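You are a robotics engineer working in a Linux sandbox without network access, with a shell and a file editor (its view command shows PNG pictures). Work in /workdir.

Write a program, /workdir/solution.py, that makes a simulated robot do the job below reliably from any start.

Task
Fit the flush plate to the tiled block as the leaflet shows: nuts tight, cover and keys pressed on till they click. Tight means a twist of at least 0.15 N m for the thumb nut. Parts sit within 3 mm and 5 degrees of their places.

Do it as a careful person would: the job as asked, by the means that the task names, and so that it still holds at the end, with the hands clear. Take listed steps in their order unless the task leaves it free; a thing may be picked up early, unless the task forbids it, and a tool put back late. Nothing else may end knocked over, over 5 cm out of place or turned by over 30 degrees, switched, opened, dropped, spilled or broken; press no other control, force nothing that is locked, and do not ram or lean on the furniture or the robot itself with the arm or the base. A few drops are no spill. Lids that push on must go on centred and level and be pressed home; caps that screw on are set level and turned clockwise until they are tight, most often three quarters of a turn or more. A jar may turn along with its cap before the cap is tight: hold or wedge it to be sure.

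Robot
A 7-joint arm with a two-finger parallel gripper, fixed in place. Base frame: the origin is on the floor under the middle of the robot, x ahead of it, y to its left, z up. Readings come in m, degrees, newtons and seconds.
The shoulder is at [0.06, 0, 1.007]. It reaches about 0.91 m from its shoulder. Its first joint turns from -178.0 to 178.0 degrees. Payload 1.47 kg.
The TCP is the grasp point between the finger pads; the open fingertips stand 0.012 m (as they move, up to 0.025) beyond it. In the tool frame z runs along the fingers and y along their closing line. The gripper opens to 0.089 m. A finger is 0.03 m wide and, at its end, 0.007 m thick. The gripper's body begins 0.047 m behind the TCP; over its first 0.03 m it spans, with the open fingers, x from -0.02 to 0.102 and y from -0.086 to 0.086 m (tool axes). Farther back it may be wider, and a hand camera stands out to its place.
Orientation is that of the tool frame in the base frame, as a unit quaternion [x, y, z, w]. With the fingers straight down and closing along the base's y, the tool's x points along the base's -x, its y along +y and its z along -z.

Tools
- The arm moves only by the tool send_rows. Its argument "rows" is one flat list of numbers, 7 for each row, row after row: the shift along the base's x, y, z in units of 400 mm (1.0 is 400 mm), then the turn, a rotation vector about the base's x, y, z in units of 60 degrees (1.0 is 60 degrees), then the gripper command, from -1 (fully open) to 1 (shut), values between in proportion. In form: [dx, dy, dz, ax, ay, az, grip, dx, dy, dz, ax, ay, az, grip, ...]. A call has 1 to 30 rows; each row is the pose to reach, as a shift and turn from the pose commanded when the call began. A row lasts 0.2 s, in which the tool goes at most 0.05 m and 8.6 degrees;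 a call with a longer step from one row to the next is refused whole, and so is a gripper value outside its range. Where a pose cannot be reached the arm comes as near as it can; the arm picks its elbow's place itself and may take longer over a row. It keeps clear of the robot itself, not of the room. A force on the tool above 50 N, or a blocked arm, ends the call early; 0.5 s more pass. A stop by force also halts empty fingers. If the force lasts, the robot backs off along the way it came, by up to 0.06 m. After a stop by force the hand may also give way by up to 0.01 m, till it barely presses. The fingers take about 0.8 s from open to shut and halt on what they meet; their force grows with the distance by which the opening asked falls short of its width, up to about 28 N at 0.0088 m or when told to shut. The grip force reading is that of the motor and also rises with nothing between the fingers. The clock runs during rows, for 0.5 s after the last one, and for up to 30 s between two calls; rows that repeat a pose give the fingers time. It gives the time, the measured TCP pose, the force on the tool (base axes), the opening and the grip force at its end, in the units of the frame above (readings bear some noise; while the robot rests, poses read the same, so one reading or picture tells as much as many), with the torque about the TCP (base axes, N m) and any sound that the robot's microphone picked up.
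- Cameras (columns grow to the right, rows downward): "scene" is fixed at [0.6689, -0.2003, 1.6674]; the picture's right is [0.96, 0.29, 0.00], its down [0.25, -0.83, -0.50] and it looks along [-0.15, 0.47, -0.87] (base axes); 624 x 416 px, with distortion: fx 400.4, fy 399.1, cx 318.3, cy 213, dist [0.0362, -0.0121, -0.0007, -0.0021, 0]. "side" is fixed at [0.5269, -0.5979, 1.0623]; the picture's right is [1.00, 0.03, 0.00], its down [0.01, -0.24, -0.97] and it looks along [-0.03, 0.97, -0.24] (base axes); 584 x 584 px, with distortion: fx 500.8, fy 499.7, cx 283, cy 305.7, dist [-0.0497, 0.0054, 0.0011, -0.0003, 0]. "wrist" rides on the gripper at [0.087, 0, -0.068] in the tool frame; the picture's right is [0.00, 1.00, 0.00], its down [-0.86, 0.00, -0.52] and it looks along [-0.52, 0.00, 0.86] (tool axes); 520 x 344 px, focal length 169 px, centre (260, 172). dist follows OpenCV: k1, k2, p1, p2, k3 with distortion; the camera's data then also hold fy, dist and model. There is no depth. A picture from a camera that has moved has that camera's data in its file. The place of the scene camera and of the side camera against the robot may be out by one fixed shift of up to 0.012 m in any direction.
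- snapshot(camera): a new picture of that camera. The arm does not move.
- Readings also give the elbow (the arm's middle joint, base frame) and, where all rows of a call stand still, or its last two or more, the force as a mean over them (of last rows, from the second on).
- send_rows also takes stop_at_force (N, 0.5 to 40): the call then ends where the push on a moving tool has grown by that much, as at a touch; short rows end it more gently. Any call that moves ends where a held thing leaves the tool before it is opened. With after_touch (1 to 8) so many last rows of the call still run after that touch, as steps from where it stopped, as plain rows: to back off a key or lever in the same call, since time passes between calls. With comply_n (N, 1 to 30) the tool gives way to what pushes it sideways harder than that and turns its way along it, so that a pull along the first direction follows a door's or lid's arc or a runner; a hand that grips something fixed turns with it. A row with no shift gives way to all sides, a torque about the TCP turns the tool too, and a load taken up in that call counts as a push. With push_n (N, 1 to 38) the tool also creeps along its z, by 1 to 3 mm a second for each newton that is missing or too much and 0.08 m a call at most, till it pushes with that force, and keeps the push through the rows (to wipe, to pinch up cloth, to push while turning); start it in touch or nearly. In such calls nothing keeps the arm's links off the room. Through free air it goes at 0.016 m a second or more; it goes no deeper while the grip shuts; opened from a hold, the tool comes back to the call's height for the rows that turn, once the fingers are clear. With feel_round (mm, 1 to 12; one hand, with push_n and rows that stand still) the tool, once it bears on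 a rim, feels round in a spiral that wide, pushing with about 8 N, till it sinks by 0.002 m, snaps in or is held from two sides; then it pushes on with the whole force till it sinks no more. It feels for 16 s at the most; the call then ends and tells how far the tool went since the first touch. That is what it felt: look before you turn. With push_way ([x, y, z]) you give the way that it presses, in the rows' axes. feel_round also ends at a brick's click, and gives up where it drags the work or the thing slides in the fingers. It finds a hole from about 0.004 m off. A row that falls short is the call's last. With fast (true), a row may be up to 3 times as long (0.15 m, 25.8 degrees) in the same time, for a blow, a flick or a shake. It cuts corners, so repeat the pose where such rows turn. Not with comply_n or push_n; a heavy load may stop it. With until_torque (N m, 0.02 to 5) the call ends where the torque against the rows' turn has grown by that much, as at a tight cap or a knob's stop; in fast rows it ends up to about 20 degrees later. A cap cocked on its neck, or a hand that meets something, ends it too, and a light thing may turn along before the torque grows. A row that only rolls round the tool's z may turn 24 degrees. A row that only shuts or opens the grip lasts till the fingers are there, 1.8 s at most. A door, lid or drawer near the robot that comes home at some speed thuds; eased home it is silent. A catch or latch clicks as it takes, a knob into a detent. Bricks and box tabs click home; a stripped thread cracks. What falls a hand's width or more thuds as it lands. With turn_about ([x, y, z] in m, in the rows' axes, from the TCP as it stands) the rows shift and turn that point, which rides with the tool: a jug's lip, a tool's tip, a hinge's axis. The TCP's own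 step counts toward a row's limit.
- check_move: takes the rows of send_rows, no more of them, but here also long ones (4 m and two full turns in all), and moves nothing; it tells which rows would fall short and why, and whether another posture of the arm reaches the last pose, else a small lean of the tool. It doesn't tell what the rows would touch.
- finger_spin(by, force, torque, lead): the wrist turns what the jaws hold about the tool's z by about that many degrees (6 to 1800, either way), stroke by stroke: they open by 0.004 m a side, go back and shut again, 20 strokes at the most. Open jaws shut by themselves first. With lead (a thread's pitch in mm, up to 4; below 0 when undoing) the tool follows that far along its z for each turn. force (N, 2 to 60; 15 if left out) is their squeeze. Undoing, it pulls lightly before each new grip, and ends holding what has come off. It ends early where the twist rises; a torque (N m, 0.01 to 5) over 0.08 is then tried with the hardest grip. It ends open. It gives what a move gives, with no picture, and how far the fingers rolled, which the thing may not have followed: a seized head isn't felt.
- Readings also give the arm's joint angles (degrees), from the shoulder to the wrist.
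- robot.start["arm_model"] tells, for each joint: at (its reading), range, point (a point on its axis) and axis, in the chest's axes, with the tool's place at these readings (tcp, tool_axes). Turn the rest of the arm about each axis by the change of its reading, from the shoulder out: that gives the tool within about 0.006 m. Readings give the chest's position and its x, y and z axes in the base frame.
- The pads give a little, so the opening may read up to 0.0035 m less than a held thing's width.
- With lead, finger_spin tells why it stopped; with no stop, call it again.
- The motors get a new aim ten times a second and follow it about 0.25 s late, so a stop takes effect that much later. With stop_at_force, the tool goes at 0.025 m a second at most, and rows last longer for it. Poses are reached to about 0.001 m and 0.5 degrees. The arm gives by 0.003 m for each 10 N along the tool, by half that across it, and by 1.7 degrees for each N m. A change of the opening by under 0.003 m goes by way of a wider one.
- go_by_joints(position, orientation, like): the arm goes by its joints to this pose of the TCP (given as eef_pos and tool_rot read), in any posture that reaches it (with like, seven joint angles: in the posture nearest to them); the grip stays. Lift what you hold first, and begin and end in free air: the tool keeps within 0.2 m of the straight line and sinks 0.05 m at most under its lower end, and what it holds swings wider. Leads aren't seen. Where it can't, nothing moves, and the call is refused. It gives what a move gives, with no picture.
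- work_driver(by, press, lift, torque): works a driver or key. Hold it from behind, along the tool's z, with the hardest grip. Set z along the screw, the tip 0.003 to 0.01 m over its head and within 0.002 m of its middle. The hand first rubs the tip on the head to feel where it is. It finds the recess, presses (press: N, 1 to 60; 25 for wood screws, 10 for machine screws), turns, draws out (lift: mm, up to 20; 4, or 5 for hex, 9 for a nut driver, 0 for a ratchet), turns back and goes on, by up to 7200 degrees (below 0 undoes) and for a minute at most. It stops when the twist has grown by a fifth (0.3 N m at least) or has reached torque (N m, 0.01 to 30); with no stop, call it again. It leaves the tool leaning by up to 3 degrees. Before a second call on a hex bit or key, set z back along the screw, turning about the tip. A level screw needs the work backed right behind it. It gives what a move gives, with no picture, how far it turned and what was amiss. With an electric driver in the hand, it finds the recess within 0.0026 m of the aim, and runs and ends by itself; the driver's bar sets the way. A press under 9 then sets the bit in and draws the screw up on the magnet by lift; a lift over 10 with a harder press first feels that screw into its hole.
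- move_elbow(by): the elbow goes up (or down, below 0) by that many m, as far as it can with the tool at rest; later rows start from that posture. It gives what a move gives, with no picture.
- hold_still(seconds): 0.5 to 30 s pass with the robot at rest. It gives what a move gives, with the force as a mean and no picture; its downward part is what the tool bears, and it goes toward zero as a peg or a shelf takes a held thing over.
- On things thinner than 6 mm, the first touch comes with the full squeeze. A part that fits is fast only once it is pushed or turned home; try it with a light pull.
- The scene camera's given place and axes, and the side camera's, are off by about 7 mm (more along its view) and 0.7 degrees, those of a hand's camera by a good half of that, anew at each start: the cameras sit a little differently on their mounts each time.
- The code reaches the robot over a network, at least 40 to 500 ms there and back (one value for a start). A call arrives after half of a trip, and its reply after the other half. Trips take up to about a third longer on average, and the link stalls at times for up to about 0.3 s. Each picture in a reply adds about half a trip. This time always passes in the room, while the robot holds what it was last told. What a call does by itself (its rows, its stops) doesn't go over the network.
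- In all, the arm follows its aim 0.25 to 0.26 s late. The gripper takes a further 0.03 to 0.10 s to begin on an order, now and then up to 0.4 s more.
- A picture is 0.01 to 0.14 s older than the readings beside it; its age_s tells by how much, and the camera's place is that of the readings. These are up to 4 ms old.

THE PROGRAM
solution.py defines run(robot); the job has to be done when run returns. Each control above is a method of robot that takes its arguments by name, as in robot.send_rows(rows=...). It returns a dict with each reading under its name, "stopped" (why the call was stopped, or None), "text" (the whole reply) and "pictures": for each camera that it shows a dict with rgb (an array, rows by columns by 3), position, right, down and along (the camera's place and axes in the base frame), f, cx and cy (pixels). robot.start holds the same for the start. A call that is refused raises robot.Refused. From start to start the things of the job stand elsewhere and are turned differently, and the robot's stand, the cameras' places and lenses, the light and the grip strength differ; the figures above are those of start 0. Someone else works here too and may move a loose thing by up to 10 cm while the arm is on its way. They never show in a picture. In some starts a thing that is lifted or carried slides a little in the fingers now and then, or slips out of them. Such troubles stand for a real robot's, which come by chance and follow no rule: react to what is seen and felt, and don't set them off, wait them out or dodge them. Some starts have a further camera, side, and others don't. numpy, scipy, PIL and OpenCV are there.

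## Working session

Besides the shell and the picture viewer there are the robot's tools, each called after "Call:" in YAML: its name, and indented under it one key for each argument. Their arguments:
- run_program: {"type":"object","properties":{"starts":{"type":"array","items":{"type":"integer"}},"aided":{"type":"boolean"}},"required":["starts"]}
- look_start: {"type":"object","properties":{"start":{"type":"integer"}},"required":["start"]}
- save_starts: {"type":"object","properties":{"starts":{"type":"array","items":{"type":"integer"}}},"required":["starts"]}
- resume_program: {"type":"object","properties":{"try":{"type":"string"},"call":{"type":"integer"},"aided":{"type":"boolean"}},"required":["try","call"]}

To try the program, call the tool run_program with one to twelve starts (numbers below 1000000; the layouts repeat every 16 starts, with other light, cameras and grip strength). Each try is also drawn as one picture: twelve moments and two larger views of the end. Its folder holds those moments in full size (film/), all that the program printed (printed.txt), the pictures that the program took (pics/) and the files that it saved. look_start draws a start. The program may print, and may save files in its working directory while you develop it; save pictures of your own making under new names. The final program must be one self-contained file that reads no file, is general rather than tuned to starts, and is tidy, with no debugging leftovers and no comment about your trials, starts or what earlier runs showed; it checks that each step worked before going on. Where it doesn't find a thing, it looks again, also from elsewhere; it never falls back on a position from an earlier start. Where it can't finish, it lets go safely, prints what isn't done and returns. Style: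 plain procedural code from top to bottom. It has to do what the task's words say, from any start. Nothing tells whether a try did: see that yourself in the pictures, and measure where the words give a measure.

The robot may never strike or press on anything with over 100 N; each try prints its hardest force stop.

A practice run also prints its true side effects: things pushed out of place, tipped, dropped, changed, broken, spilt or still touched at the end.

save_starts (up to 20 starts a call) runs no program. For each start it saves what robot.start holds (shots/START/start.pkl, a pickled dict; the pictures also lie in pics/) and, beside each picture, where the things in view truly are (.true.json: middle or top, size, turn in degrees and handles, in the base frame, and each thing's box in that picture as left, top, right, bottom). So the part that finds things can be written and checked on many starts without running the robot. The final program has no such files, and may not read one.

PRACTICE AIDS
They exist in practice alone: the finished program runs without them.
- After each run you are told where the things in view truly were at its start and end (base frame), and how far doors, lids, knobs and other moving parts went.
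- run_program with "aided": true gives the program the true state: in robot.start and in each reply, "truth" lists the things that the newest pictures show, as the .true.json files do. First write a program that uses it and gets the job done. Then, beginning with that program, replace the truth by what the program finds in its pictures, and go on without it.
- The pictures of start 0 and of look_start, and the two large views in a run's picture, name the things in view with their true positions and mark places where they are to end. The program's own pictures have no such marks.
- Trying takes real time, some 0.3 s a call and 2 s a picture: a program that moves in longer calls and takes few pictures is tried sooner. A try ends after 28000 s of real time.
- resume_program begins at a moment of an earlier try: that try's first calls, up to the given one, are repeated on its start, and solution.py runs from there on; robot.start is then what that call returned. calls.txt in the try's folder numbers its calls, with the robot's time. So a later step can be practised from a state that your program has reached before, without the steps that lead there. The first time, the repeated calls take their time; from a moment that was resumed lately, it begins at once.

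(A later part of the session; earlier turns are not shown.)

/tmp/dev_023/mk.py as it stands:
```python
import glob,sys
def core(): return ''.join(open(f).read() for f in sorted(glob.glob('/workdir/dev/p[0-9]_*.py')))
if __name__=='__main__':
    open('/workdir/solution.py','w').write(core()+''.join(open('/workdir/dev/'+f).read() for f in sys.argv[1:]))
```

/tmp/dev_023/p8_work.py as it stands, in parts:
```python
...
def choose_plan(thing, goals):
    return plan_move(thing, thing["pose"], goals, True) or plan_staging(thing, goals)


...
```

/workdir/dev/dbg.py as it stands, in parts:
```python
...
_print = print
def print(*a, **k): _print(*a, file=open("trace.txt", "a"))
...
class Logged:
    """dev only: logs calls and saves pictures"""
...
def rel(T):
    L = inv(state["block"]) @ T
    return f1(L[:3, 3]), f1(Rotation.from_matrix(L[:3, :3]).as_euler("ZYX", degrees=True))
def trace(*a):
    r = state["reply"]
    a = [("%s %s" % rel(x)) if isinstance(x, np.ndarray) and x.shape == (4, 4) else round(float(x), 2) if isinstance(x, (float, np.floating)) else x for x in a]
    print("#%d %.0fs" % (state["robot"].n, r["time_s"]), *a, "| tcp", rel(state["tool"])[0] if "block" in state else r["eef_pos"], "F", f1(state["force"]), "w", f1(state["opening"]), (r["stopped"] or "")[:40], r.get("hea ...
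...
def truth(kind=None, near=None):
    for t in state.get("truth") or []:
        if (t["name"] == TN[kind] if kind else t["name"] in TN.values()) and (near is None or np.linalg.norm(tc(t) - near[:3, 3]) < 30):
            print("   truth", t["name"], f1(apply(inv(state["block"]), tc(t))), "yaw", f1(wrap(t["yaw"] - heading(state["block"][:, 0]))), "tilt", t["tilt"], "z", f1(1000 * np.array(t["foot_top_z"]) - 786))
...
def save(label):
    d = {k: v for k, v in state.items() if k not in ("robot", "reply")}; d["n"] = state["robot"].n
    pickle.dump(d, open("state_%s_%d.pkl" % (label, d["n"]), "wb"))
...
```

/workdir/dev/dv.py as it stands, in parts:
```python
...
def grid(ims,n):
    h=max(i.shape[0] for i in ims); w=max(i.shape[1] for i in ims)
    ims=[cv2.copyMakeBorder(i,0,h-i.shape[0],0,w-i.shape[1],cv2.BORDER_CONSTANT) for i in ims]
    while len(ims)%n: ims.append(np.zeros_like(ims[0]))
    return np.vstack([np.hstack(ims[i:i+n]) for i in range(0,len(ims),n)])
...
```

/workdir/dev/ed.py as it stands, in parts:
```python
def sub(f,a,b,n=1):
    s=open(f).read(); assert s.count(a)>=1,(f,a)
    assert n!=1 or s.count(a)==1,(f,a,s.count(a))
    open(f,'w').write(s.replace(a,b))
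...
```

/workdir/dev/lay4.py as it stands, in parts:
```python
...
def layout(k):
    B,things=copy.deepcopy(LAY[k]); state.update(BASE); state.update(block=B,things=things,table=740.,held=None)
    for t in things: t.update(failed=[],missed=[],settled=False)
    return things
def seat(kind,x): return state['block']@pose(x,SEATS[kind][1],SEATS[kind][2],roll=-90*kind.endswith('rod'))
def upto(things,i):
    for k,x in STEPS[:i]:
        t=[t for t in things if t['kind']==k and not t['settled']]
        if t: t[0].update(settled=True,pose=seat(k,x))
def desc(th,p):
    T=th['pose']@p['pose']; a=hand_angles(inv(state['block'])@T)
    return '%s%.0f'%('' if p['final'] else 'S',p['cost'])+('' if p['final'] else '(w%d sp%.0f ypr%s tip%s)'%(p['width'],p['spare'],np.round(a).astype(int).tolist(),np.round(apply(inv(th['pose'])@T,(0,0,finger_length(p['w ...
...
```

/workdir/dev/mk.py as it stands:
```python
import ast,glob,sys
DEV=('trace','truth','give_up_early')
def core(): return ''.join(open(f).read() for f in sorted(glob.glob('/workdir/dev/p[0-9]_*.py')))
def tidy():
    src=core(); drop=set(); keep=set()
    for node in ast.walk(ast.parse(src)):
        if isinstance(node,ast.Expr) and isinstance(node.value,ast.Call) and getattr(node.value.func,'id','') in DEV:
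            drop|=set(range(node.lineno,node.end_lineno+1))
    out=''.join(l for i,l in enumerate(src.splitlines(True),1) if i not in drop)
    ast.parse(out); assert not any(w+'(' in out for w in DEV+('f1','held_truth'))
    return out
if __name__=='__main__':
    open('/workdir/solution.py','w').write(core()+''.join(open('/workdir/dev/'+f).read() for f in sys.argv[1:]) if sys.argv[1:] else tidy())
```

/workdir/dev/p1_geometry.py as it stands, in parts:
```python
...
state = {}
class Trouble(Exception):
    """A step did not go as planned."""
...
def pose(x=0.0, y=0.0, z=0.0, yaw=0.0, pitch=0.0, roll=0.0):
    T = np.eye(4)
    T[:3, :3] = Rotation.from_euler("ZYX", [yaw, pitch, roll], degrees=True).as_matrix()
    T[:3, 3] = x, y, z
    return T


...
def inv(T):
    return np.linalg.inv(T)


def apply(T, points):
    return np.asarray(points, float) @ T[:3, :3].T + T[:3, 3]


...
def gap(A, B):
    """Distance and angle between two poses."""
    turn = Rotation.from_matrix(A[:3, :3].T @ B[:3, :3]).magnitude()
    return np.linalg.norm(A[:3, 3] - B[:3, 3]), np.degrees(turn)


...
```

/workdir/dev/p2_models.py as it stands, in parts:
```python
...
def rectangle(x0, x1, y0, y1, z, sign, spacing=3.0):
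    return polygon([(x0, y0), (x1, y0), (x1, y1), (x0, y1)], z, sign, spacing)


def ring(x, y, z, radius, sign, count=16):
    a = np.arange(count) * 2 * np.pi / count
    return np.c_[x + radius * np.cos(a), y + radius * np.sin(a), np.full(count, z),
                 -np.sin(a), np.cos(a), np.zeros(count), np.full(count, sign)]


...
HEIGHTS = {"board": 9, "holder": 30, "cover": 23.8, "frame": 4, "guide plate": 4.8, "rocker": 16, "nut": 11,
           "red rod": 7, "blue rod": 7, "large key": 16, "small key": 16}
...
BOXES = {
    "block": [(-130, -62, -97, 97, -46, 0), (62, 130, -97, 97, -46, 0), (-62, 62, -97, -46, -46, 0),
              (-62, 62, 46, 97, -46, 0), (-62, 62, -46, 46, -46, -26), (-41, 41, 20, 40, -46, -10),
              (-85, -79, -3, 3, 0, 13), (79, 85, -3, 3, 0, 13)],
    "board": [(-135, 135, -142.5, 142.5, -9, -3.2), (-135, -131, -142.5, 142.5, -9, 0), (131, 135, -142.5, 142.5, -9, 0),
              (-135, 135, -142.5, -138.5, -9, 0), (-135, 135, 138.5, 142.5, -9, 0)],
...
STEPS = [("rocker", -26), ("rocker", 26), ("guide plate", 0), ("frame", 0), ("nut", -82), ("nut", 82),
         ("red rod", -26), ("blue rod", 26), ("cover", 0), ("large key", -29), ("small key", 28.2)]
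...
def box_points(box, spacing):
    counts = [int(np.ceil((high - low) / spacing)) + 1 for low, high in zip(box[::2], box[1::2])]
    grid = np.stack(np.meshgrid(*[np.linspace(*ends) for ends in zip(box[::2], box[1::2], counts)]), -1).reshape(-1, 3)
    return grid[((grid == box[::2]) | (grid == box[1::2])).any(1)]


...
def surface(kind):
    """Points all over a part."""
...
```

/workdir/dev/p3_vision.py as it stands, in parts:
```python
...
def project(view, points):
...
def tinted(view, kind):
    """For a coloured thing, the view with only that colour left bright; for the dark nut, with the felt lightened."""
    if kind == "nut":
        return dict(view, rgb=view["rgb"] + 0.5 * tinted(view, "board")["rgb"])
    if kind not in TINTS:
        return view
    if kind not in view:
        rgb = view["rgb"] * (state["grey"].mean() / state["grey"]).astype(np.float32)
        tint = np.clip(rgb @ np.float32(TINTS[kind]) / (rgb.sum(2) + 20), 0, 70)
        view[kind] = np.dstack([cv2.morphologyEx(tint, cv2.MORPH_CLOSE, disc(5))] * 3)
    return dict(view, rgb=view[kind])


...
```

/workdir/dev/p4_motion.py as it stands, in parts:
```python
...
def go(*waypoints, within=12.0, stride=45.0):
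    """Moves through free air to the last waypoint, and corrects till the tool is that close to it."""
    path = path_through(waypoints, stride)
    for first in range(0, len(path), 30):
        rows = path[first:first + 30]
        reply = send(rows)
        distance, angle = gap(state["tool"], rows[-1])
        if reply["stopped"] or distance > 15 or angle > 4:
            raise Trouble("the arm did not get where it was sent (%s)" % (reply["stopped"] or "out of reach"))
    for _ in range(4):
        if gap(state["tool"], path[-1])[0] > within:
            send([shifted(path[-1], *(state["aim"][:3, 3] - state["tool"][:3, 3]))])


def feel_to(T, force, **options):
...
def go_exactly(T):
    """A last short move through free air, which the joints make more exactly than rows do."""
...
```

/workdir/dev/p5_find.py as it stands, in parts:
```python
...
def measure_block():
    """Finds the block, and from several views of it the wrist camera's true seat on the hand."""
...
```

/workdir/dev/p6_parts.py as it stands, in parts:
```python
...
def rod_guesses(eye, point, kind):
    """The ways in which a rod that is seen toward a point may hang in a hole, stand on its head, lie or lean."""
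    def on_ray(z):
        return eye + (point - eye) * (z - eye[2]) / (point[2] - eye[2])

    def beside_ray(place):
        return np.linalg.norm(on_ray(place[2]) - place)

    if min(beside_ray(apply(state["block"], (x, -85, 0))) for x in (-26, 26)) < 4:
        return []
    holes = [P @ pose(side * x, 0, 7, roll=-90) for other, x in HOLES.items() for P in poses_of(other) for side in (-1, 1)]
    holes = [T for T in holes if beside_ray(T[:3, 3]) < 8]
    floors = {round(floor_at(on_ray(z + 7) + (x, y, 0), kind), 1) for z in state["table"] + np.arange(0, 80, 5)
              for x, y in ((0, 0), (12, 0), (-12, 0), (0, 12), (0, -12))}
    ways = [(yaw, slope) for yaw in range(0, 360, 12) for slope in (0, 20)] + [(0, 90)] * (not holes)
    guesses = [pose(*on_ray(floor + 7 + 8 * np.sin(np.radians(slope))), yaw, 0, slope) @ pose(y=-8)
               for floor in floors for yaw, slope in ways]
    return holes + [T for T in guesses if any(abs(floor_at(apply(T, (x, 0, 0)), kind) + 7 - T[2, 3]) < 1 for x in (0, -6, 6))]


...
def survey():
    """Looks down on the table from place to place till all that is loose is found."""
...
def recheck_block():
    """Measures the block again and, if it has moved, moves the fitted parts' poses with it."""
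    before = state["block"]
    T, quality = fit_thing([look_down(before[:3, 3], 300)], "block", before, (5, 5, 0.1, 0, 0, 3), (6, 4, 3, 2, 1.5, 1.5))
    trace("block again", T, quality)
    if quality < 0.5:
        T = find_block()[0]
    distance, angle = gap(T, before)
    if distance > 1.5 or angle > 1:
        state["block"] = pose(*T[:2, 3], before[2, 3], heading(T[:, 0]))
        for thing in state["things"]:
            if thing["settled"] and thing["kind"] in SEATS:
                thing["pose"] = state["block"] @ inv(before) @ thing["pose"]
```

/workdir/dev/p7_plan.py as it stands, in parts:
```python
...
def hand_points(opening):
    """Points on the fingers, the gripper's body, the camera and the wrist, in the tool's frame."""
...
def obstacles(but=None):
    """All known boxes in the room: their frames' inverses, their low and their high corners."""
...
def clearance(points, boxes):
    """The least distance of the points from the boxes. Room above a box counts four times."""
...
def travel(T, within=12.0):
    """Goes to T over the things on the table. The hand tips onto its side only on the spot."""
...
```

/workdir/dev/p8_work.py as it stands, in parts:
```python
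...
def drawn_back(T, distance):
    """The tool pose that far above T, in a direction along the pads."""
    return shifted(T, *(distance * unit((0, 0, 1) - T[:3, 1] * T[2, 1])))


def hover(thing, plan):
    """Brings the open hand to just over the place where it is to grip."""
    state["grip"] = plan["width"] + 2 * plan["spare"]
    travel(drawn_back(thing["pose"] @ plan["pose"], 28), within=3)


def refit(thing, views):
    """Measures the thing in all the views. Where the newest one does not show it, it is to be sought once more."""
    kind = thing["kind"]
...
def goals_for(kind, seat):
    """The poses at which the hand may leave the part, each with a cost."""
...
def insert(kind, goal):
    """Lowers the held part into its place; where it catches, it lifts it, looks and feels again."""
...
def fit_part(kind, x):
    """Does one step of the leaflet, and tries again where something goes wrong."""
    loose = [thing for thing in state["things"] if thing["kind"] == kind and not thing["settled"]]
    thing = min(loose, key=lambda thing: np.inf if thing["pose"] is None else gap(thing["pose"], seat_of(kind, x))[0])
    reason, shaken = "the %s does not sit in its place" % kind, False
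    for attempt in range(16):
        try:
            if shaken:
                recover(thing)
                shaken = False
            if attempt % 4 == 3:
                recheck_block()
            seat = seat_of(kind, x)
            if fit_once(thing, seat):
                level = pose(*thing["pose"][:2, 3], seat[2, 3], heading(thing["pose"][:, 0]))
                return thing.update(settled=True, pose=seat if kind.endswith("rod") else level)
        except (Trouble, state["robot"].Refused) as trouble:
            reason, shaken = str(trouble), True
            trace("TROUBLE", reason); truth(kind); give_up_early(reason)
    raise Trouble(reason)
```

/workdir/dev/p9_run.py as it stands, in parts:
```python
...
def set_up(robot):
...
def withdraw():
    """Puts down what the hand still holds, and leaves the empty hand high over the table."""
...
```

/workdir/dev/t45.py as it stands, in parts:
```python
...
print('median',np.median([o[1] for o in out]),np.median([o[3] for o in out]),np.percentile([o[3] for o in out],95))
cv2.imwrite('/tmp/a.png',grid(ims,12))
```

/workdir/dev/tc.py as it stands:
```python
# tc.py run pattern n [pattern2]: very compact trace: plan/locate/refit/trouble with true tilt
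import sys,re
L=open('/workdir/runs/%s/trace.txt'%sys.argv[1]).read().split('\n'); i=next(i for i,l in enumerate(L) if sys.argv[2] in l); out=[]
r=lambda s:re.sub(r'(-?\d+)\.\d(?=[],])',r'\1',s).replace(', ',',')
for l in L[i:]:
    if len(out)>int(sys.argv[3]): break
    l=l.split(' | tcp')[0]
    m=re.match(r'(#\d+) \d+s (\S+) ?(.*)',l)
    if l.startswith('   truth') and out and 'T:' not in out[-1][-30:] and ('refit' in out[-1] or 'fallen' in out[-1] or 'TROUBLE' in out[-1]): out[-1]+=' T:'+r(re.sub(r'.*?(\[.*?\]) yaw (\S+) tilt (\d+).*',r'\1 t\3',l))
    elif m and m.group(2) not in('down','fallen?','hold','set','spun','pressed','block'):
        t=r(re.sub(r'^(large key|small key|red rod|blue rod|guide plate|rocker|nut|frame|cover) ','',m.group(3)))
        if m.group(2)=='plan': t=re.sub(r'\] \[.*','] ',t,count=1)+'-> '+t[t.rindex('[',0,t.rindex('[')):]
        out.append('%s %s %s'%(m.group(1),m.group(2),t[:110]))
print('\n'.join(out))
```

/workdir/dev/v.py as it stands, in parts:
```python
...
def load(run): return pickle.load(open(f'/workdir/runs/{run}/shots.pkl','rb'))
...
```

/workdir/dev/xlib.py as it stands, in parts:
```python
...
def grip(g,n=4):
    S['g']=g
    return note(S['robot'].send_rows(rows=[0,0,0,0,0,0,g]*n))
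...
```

View /workdir/runs/035_start120/film.png

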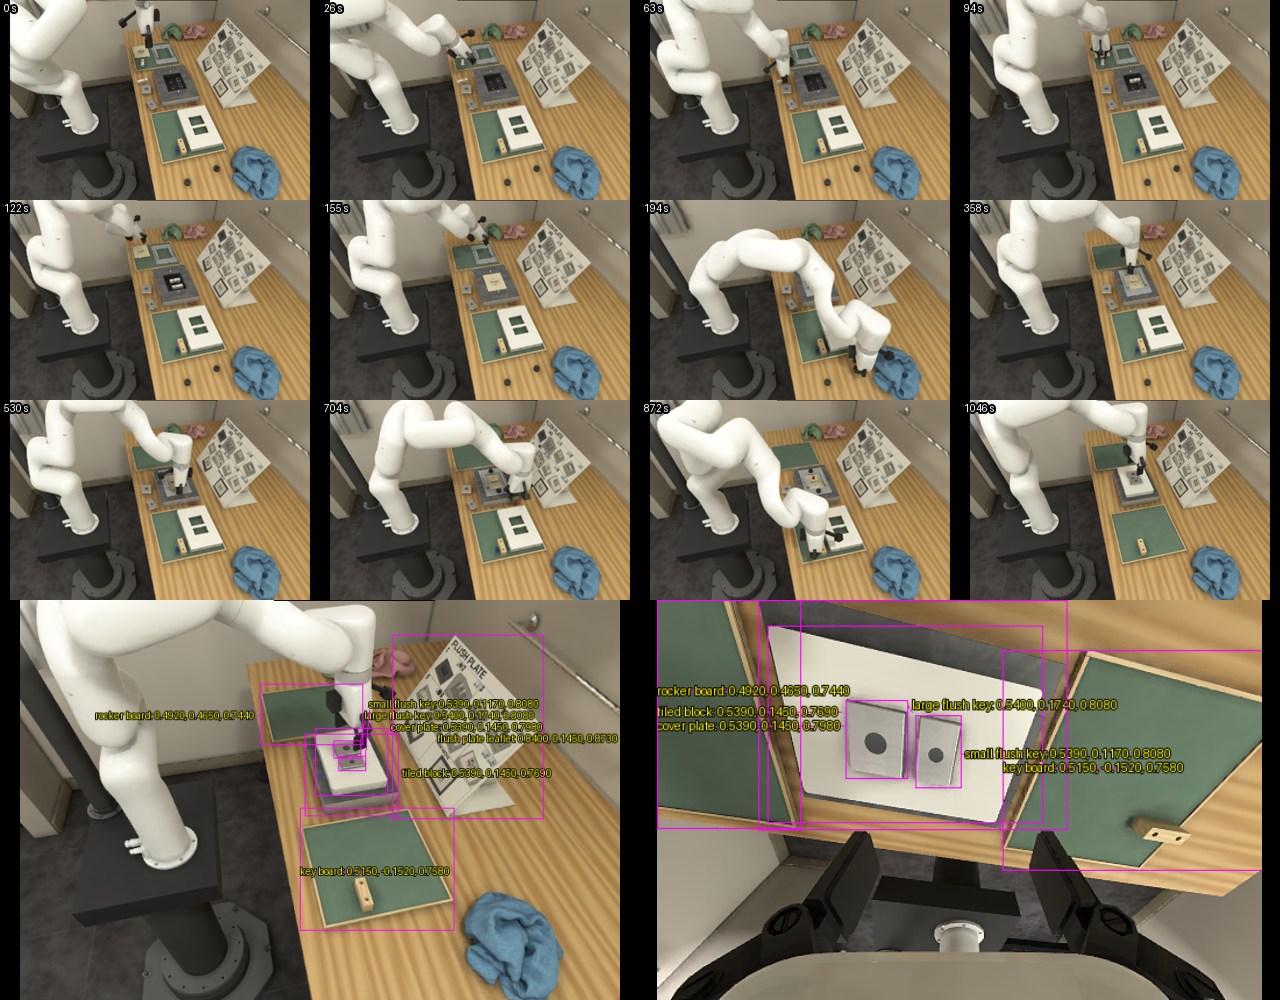

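```bash
cd /workdir/dev; cat > forces.py <<'E'
import re,sys,glob
for d in sorted(glob.glob('/workdir/runs/%s_start*'%sys.argv[1])):
    try: L=open(d+'/log.txt').read().split('\n')
    except IOError: continue
    for i,l in enumerate(L):
        m=re.search(r'force: \[(.*?)\]',l)
        if m:
            f=[float(x) for x in m.group(1).split(',')]
            st=re.findall(r'passed its limit[^(]*|blocked[^|]{0,40}',l)
            if (max(map(abs,f))>float(sys.argv[2]) and 'push_n' not in L[i-1]) or st: print(d[-12:],L[i-1][:70],f,st)
E
python3 forces.py 035 5; python3 forces.py 033 8 | head -30; python3 tc.py 035_start127 "STEP 7" 45
```

```text
035_start120 #180 send_rows {'rows': 1} [red rod] [-2.3, 0.1, 6.3] []
035_start120 #181 send_rows {'rows': 1} [red rod] [-2.1, -0.1, 5.1] []
035_start120 #198 send_rows {'rows': 5} [red rod] [-5.7, -0.8, 21.1] []
035_start120 #199 send_rows {'rows': 1} [red rod] [-14.7, 1.1, 41.6] []
035_start120 #200 send_rows {'rows': 1} [red rod] [1.1, -1.4, -0.2] ['passed its limit at 63 N ']
035_start124 #146 send_rows {'rows': 1} [nut] [0.3, -0.5, 5.5] []
035_start124 #148 send_rows {'rows': 1} [nut] [0.6, -1.2, 5.6] []
035_start124 #149 hold_still {'seconds': 0.5} [nut] [0.6, -1.2, 5.1] []
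035_start124 #162 send_rows {'rows': 1} [nut] [0.2, 0.2, 5.1] []
035_start124 #163 send_rows {'rows': 1} [nut] [0.9, -0.5, 5.7] []
035_start127 #409 send_rows {'rows': 5, 'stop_at_force': 5} [cover] [1.1, -0.4, -6.5] []
033_start104 #311 send_rows {'rows': 1} [red rod] [1.2, 2.4, 9.2] []
033_start111 #237 finger_spin {'by': 1440, 'force': 15, 'torque': 0.25, 'lead': 1.0 [0.4, -1.3, 0.1] ['passed its limit at 50 N ']
033_start111 #293 finger_spin {'by': 1440, 'force': 15, 'torque': 0.25, 'lead': 1.0 [-1.1, 0.4, -0.4] ['passed its limit at 50 N ']
#203 STEP 7 blue rod 0
#205 locate [191,-222,-39] [-55,0,-0] 5 1.0
#207 refit [192,-222,-39] [-53,0,4] 0.98 T:[204,-212,-38] t91
#209 refit [191,-221,-39] [-56,0,-1] 0.98 T:[204,-212,-38] t91
#209 plan False 32.16 14 6 [33,0,-0] -> [-223,-53,-31] [110,0,0]
#216 TROUBLE the arm did not get where it was sent (stopped in row 12: the held thing left the tool; the commanded pose is  T:[-27,0,-6] t0
#222 fallen None T:[-27,0,-6] t0
#226 fallen None T:[-27,0,-6] t0
#230 fallen [24,-134,-39] [-4,0,-0] T:[-27,0,-6] t0
#232 locate None 0 0.6
#258 locate None 0 0.59
#262 fallen None T:[-27,0,-6] t0
#262 TROUBLE the blue rod was not found T:[-27,0,-6] t0
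#269 fallen None T:[-27,0,-6] t0
#273 fallen None T:[-27,0,-6] t0
#277 fallen [24,-133,-40] [-6,0,2] T:[-27,0,-6] t0
#279 locate [25,-134,-40] [-5,0,2] 1 0.6
#281 refit [25,-134,-39] [-5,0,2] 0 T:[26,-119,-38] t91
#281 TROUBLE the blue rod is not where it was T:[-27,0,-6] t0
#288 locate None 0 0.6
#292 fallen None T:[-27,0,-6] t0
#316 locate None 0 0.24
#320 fallen None T:[-27,0,-6] t0
#320 TROUBLE the blue rod was not found T:[-27,0,-6] t0
#329 fallen None T:[-27,0,-6] t0
#353 locate [25,-133,-39] [-5,0,-1] 1 0.6
#355 refit [25,-133,-39] [-5,0,-1] 0 T:[26,-119,-38] t91
#357 plan False 34.0 14 6 [84,-0,-0] -> [-223,-53,-31] [110,0,-1]
#370 locate [-223,-54,-33] [110,0,-1] 5 0.99
#372 refit [-222,-54,-33] [110,0,0] 0.98 T:[-236,-59,-32] t91
#376 refit [-223,-54,-33] [110,0,0] 0.99 T:[-236,-59,-32] t91
#376 plan True 18.83 14 6 [20,-18,-0] -> [25,0,27] [-105,-0,-90]
#387 lowered [25,0,25] [-104,0,-89] 0 0
#394 measured [26,0,8] [150,0,-89] 0.97 off 0.58 1.76 0.16
#394 STEP 8 cover 0
#396 locate [296,50,-16] [-0,0,0] 2 0.89
#398 refit [297,50,-16] [-0,-0,0] 0.92 T:[297,50,-27] t0
#398 plan True 9.39 11.8 6 [89,-10,-0] -> [-0,0,23] [-0,0,0]
#409 lowered [-0,-0,24] [-0,-0,0]
#416 measured [-0,-0,23] [-0,0,0] 0.95 off 0.5 0.11 0.19
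#416 STEP 9 large key 0
#418 locate [499,16,-30] [-19,-0,-0] 2 1.0
#422 refit [499,16,-30] [-19,0,0] 0.96 T:[500,16,-37] t0
#422 plan False 29.32 51 6 [70,18,-0] -> [-223,-53,-22] [20,0,0]
#435 locate [-223,-53,-23] [19,-0,-0] 2 1.0
#437 refit [-223,-52,-23] [20,-0,1] 0.99
```

```bash
cd /workdir/dev; python3 tc.py 035_start123 "STEP 3" 16; python3 tc.py 035_start123 "STEP 5" 14;  python3 tc.py 035_start123 "STEP 8" 14; python3 tc.py 035_start124 "#135" 14; grep -h "block again" /workdir/runs/035_*/trace.txt | cut -c1-100
```

```text
#88 STEP 3 frame 0
#90 locate [-292,52,-36] [-2,-0,-0] 2 0.99
#92 refit [-292,51,-36] [-2,-0,-0] 0.98 T:[-292,51,-32] t0
#92 plan True 9.39 12 6 [177,0,-0] -> [0,0,4] [180,0,0]
#100 TROUBLE the arm did not get where it was sent (stopped in row 25: the held thing left the tool; the commanded pose is  T:[-292,52,-32] t0
#106 fallen [-16,14,12] [36,4,-0] T:[-16,15,16] t5
#110 followed [172,119,-39] [15,0,-1] 8.62
#110 locate [-16,14,12] [36,4,-0] 2 0.99
#112 refit [-16,14,12] [36,4,-0] 0.97 T:[-16,15,16] t5
#112 plan True 9.27 12 6 [36,-4,-0] -> [0,0,4] [-0,0,0]
#122 lowered [-0,0,16] [0,0,-0]
#124 SLID 1.22
#127 lowered [0,0,16] [-0,-0,-0]
#128 felt [1,-1,5] [-0,-0,1] 0]] stopped in row 2: it sank and bears again,or is held from two sides; the commanded pose
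#134 measured [2,-2,4] [-0,0,-0] 0.92 off 2.92 -0.05 0.46
#136 locate [1,-1,4] [-0,0,-0] 1 0.96
#138 refit [1,-2,3] [-0,0,-0] 0.88
#213 STEP 5 nut 0
#217 locate [516,-180,-35] [44,0,0] 2 1.0
#220 refit [516,-180,-34] [44,-0,0] 0.96 T:[516,-180,-40] t0
#220 plan True 8.1 24 6 [59,0,-0] -> [82,0,21] [60,0,0]
#231 lowered [82,0,24] [60,-0,0]
#235 lowered [82,0,24] [60,0,0]
#236 felt [83,-3,20] [60,-0,0] 0]] stopped in row 2: it sank and bears again,or is held from two sides; the commanded po
#245 measured [83,-2,14] [0,-0,-0] 0.78 off 2.79 -0.76 0.99
#247 locate [84,-2,15] [44,0,0] 2 0.6
#249 refit [83,-2,15] [44,-0,0] 0.78 T:[83,-3,9] t0
#249 plan True 8.02 24 6 [74,0,-0] -> [82,0,21] [60,0,0]
#260 measured [83,-3,14] [44,-0,1] 0.79 off 3.34 -0.47 1.56
#262 locate [83,-2,15] [44,0,0] 2 0.6
#264 refit [83,-2,15] [44,-0,0] 0.77 T:[83,-3,9] t0
#264 plan True 8.02 24 6 [74,0,-0] -> [82,0,21] [60,0,0]
#365 STEP 8 cover 0
#367 locate [292,43,-16] [0,-0,0] 2 0.89
#369 refit [292,42,-16] [0,-0,0] 0.87 T:[292,43,-27] t0
#369 plan True 9.36 11.8 6 [90,-10,-0] -> [0,-0,23] [-0,0,0]
#376 TROUBLE the arm did not get where it was sent (stopped in row 3: the held thing left the tool; the commanded pose is n T:[292,43,-27] t0
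#382 fallen [292,43,-16] [1,-0,0] T:[292,43,-27] t0
#384 locate [292,43,-17] [1,-0,0] 2 0.9
#386 refit [292,43,-16] [1,0,-0] 0.9 T:[292,43,-27] t0
#386 plan True 9.36 11.8 6 [91,-10,-0] -> [0,-0,23] [-0,0,0]
#398 lowered [-0,-0,24] [-0,0,0]
#405 measured [-0,-0,23] [-0,0,-0] 0.92 off 1.15 -0.16 0.28
#405 STEP 9 large key 0
#407 locate [529,-105,-30] [13,-0,-0] 2 1.0
#409 refit [529,-105,-30] [13,1,-0] 0.99 T:[528,-105,-37] t0
#409 plan True 10.57 64 6 [13,0,-0] -> [-29,-0,30] [179,0,0]
#135 measured [-82,-0,14] [-0,-0,0] 0.79 off 0.12 -0.12 1.01
#135 STEP 5 nut 0
#137 locate [443,-72,-35] [44,0,0] 2 0.8
#140 refit [444,-72,-35] [44,-0,0] 0.72 T:[444,-72,-40] t0
#140 plan False 33.31 24 6 [90,0,7] -> [-232,-102,-27] [71,0,0]
#148 TROUBLE the fingers did not close on the nut T:[444,-72,-40] t0
#153 locate [439,-72,-35] [44,0,0] 1 0.33
#157 refit [438,-72,-35] [44,0,0] 0.91 T:[439,-72,-40] t0
#157 plan False 33.75 25 4 [90,0,7] -> [-232,-102,-27] [71,0,0]
#172 locate [-233,-102,-29] [71,0,0] 2 0.85
#174 refit [-232,-102,-28] [71,-1,0] 0.86 T:[-232,-102,-34] t0
#174 plan True 8.04 24 6 [101,0,-0] -> [82,0,21] [60,0,0]
#184 lowered [82,0,21] [60,-0,-0]
#191 measured [82,-0,15] [0,-0,-0] 0.73 off 0.12 -0.0 0.24
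#191 STEP 6 red rod 0
#193 678s block again [-0.1, 0.0, 0.0] [0.0, 0.0, 0.0] 0.98 | tcp [12.6, -37.7, 150.7] F [0.5, 0.8, 
#279 748s block again [1.9, -1.5, -0.0] [-0.6, 0.0, 0.0] 1.0 | tcp [-2.5, -39.1, 152.5] F [-0.8, 0.3
#286 804s block again [-0.1, -0.3, -0.0] [-0.1, 0.0, 0.0] 0.96 | tcp [-5.7, -38.2, 150.5] F [0.1, -0
```

```bash
cd /workdir/dev; cat lay4.py; python3 - <<'E'
import sys; sys.path.insert(0,'/workdir/dev')
from dv import *
L=pickle.load(open('layouts.pkl','rb'))
print(type(L), type(L[0]) )
print(str(L[0])[:600])
E
```

```text
from dv import *
import copy
BASE=pickle.load(open(glob.glob('/workdir/runs/025_start48/state_step0*')[0],'rb'))
LAY=pickle.load(open('/workdir/dev/layouts.pkl','rb'))
def layout(k):
    B,things=copy.deepcopy(LAY[k]); state.update(BASE); state.update(block=B,things=things,table=740.,held=None)
    for t in things: t.update(failed=[],missed=[],settled=False)
    return things
def seat(kind,x): return state['block']@pose(x,SEATS[kind][1],SEATS[kind][2],roll=-90*kind.endswith('rod'))
def upto(things,i):
    for k,x in STEPS[:i]:
        t=[t for t in things if t['kind']==k and not t['settled']]
        if t: t[0].update(settled=True,pose=seat(k,x))
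def desc(th,p):
    T=th['pose']@p['pose']; a=hand_angles(inv(state['block'])@T)
    return '%s%.0f'%('' if p['final'] else 'S',p['cost'])+('' if p['final'] else '(w%d sp%.0f ypr%s tip%s)'%(p['width'],p['spare'],np.round(a).astype(int).tolist(),np.round(apply(inv(th['pose'])@T,(0,0,finger_length(p['width']))),0).astype(int).tolist())).replace(' ',' ').replace(', ',',')
if __name__=='__main__':
  for k in map(int,sys.argv[1:]):
    things=layout(k); out=[]
    for kind,x in STEPS:
        loose=[t for t in things if t['kind']==kind and not t['settled']]; S=seat(kind,x)
        if not loose: out.append(kind+':MISSING'); continue
        th=min(loose,key=lambda t:gap(t['pose'],S)[0]); t0=time.time()
        try: r=desc(th,choose_plan(th,goals_for(kind,S)))
        except Trouble: r='FAIL%s'%(rel(th['pose']),)
        out.append(kind[:3]+':'+r+('(%.0fs)'%(time.time()-t0) if time.time()-t0>3 else ''))
        th.update(pose=S,settled=True)
    print(k,*out,flush=True)
<class 'dict'> <class 'tuple'>
(array([[  0.71,   0.71,   0.  , 491.  ],
       [ -0.71,   0.71,  -0.  , 414.  ],
       [ -0.  ,   0.  ,   1.  , 786.  ],
       [  0.  ,   0.  ,   0.  ,   1.  ]]), [{'kind': 'rocker', 'pose': array([[ -0.8,   0.6,   0. , 312. ],
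       [ -0.6,  -0.8,  -0. , 517. ],
       [ -0. ,   0. ,   1. , 762. ],
       [  0. ,   0. ,   0. ,   1. ]]), 'fitted': False}, {'kind': 'red rod', 'pose': array([[  0.66,   0.75,   0.01, 767.44],
       [ -0.75,   0.66,   0.01,  -2.18],
       [  0.  ,  -0.02,   1.  , 747.24],
       [  0.  ,   0.  ,   0.  ,   1.  ]]), 'fitted': False}, {'kind': 'rocker', 'pose'
```

```bash
cd /workdir/dev; cat > drawlay.py <<'E'
from lay4 import *
ims=[]
for k in range(16):
    things=layout(k); im=np.full((230,480,3),255,np.uint8); B=inv(state['block'])
    def px(p): return np.c_[p[:,0]*0.4+220,110-p[:,1]*0.4].round().astype(np.int32)
    for kind,T in [('block',state['block'])]+sorted([(t['kind'],t['pose']) for t in things],key=lambda a:list(HEIGHTS).index(a[0])):
        for b in BOXES[kind][:1] if kind in('board',) else BOXES[kind]:
            h=cv2.convexHull(px(apply(B@T,box_points(b,999))))
            col={'block':(90,90,90),'board':(150,210,150),'red rod':(0,0,255),'blue rod':(255,0,0),'nut':(0,0,0),'rocker':(0,160,255),'large key':(200,0,200),'small key':(200,0,200),'holder':(50,100,160)}.get(kind,(200,200,200))
            cv2.fillConvexPoly(im,h,col)
    cv2.putText(im,str(k),(3,16),0,.6,(0,0,0),1); cv2.rectangle(im,(0,0),(479,229),(0,0,0)); ims.append(im)
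cv2.imwrite('/tmp/a.png',grid(ims,3))
E
rm -f /tmp/a.png; OMP_NUM_THREADS=1 python3 drawlay.py
```

```text
(no output)
```

View /tmp/a.png

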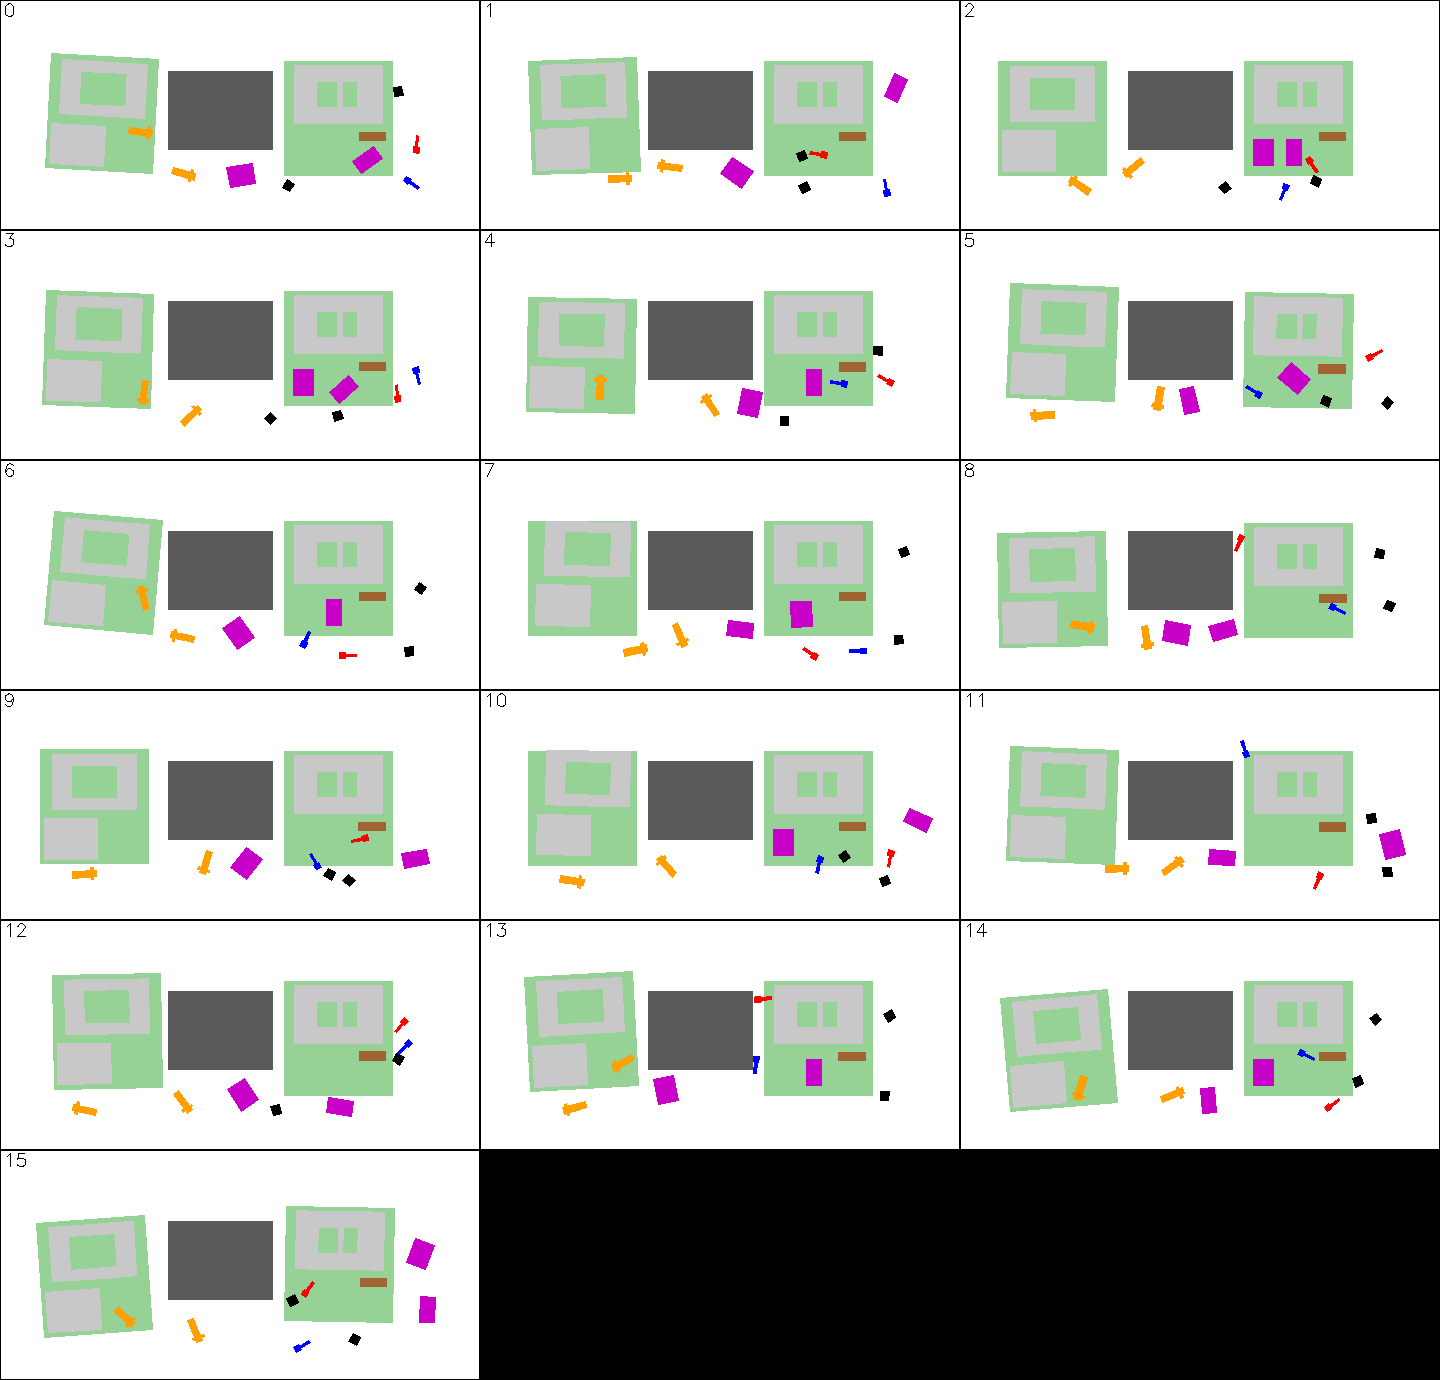

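```bash
cd /workdir/dev; mkdir -p old4; cp p?_*.py old4/; cat ed.py; python3 - <<'E'
from ed import *
sub('p4_motion.py','''    for _ in range(4):
        if gap(state["tool"], path[-1])[0] > within:
''','''    for _ in range(4):
        if np.linalg.norm(state["force"]) > 10:
            raise Trouble("the hand has met something")
        if gap(state["tool"], path[-1])[0] > within:
''')
sub('p8_work.py','''def hover(thing, plan):
    """Brings the open hand to just over the place where it is to grip."""
    state["grip"] = plan["width"] + 2 * plan["spare"]
    travel(drawn_back(thing["pose"] @ plan["pose"], 28), within=3)
''','''def hover(thing, plan):
    """Brings the open hand over the place where it is to grip; gives the last pose that is clear of all things."""
    state["grip"] = plan["width"] + 2 * plan["spare"]
    target, points, boxes = thing["pose"] @ plan["pose"], hand_points(state["grip"]), obstacles(thing)
    clear = next((d for d in range(16, 80, 6) if clearance(apply(drawn_back(target, d - 5), points), boxes) > 3), 80)
    travel(drawn_back(target, clear + 12), within=3)
    return drawn_back(target, clear)
''')
sub('p8_work.py','''    hover(thing, plan)
    target = thing["pose"] @ plan["pose"]
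    go_exactly(drawn_back(target, 16))
''','''    go_exactly(hover(thing, plan))
    target = thing["pose"] @ plan["pose"]
''')
sub('p8_work.py','''            if attempt % 4 == 3:
                recheck_block()
''','''            if attempt % 2:
                recheck_block()
''')
sub('p6_parts.py','if distance > 1.5 or angle > 1:','if distance > 1 or angle > 0.6:')
sub('p3_vision.py','''        view[kind] = np.dstack(''','''        for x in (-26, 26) if kind.endswith("rod") else ():
            cv2.fillConvexPoly(tint, project(view, apply(state["block"], ring(x, -85, 0, 8.5, 0)[:, :3])).round().astype(np.int32), 0)
        view[kind] = np.dstack(''')
sub('p6_parts.py','''    if min(beside_ray(apply(state["block"], (x, -85, 0))) for x in (-26, 26)) < 4:
        return []
''','')
E
cat > t47.py <<'E'
from lay4 import *
rng=np.random.default_rng(int(sys.argv[1])); n=0
while n<int(sys.argv[2]):
    things=layout(7); upto(things,6); th=[t for t in things if t['kind']=='red rod'][0]
    for t in things:
        if t['kind'] in('board','holder'): t['settled']=True
    B=state['block']; x,y,yaw=rng.uniform(137,175),rng.uniform(-90,120),rng.uniform(0,360); boxes=obstacles(th)
    best=None
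    for slope in range(-20,21,1):
        for z in np.arange(-39,-25,.5):
            T=B@pose(x,y,z,yaw,0,slope)
            if clearance(apply(T,surface('red rod')),boxes)>-0.3:
                h=apply(T,(0,3,0))[2]+abs(slope)*.02
                if best is None or h<best[0]: best=h,T
                break
    if best is None or best[0]>786-30: continue
    n+=1; th['pose']=best[1]; S=seat('red rod',-26)
    try: r=desc(th,choose_plan(th,goals_for('red rod',S)))
    except Trouble: r='FAIL'
    print(np.round(rel(th['pose'])).astype(int).tolist(),r,flush=True)
E
(OMP_NUM_THREADS=1 python3 t47.py 1 16 > /tmp/o1 &  OMP_NUM_THREADS=1 python3 t47.py 2 16 > /tmp/o2; wait); cat /tmp/o1 /tmp/o2
```

```text
def sub(f,a,b,n=1):
    s=open(f).read(); assert s.count(a)>=1,(f,a)
    assert n!=1 or s.count(a)==1,(f,a,s.count(a))
    open(f,'w').write(s.replace(a,b))
def between(f,a,b,new):
    s=open(f).read(); i=s.index(a); j=s.index(b,i) if b else len(s); open(f,'w').write(s[:i]+new+s[j:])
[[156, 110, -32], [52, 0, -18]] 19
[[173, -24, -33], [152, 0, -2]] S36(w6 sp6 ypr[62,0,0] tip[0,25,-2])
[[168, -4, -31], [-162, 0, -11]] S38(w19 sp4 ypr[153,0,0] tip[8,-7,-4])
[[138, 68, -39], [-166, 0, 0]] S55(w7 sp2 ypr[90,0,7] tip[3,40,-2])
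[[154, -62, -33], [145, 0, -19]] S33(w14 sp4 ypr[55,0,0] tip[0,-11,-6])
[[145, -35, -38], [-90, 0, 12]] S38(w6 sp6 ypr[-180,18,0] tip[0,16,3])
[[148, 12, -39], [-7, 0, 0]] S43(w14 sp6 ypr[-7,0,0] tip[6,0,4])
[[174, 62, -33], [-165, 0, -2]] S44(w15 sp4 ypr[15,0,-7] tip[12,0,2])
[[148, -56, -39], [-11, 0, 0]] S42(w43 sp6 ypr[0,18,0] tip[9,15,0])
[[157, -66, -32], [-136, 0, 17]] S31(w6 sp6 ypr[134,0,0] tip[0,23,-6])
[[166, 39, -30], [-30, 0, -12]] S37(w19 sp6 ypr[15,0,0] tip[-8,-7,-4])
[[139, 45, -38], [-53, 0, 9]] S37(w6 sp6 ypr[37,0,0] tip[0,23,-1])
[[143, 82, -38], [-114, 0, 11]] S41(w6 sp6 ypr[156,18,0] tip[0,16,4])
[[167, -50, -30], [-71, 0, -12]] 19
[[144, -73, -38], [-52, 0, 11]] S36(w6 sp6 ypr[38,0,0] tip[0,26,-2])
[[170, 94, -32], [170, 0, 6]] S34(w43 sp6 ypr[0,0,0] tip[5,14,-5])
[[147, -27, -38], [-67, 0, 13]] S41(w6 sp2 ypr[23,-18,0] tip[0,13,3])
[[140, 36, -38], [-98, 0, 11]] S37(w6 sp6 ypr[172,0,0] tip[0,25,-3])
[[162, 28, -30], [54, 0, -3]] 25
[[153, 51, -34], [152, 0, -17]] S39(w14 sp2 ypr[62,0,0] tip[0,-8,-5])
[[149, 104, -39], [170, 0, 0]] S44(w14 sp6 ypr[-10,0,0] tip[-6,0,3])
[[163, -68, -30], [38, 0, -1]] 18
[[145, 96, -38], [-115, 0, 12]] S43(w6 sp2 ypr[155,18,0] tip[0,17,4])
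[[169, 45, -32], [146, 0, 10]] S33(w6 sp2 ypr[56,0,0] tip[0,24,-7])
[[157, 35, -32], [-50, 0, 17]] S34(w14 sp2 ypr[40,0,0] tip[0,1,-3])
[[154, 97, -34], [-139, 0, 19]] S38(w14 sp2 ypr[131,18,0] tip[0,3,2])
[[141, -82, -38], [-107, 0, 11]] S35(w6 sp6 ypr[163,0,0] tip[0,25,-1])
[[154, 98, -32], [-59, 0, 16]] S31(w14 sp6 ypr[-149,0,0] tip[0,0,-2])
[[152, 114, -36], [-147, 0, 10]] S39(w43 sp6 ypr[18,0,-7] tip[5,12,-4])
[[166, -4, -30], [71, 0, 0]] 27
[[144, -52, -38], [-143, 0, 8]] S38(w6 sp6 ypr[127,18,0] tip[0,22,0])
[[141, -86, -38], [-60, 0, 10]] S36(w6 sp6 ypr[30,0,0] tip[0,26,-2])
```

```bash
cd /workdir/dev; cat > x12.py <<'E'


class Done(BaseException): pass
_choose = choose_plan
def choose_plan(thing, goals):
    plan = _choose(thing, goals)
    if plan["final"]: raise Done()
    return plan
def fitted_pose(kind): return state["block"]
def give_up_early(reason):
    state.setdefault("troubles", []).append((state.get("step"), reason[:30]))
def run(robot):
    set_up(Logged(robot)); measure_block(); survey(); out = []
    for i, (kind, x) in enumerate(STEPS):
        t = [t for t in state["things"] if t["kind"] == kind][0]
        if kind.endswith("rod") and t["pose"] is not None and apply(inv(state["block"]), t["pose"][:3, 3])[0] < 175:
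            state.update(step=i, tag=kind); save("step%d" % i); trace("STEP", i, kind, 0)
            try: fit_part(kind, x)
            except Done: out.append("ok")
            except Trouble as e: out.append(str(e))
    withdraw(); trace("END"); truth()
    _print(out, state.get("troubles"))
E
python3 mk.py dbg.py x12.py
```

```text
(no output)
```

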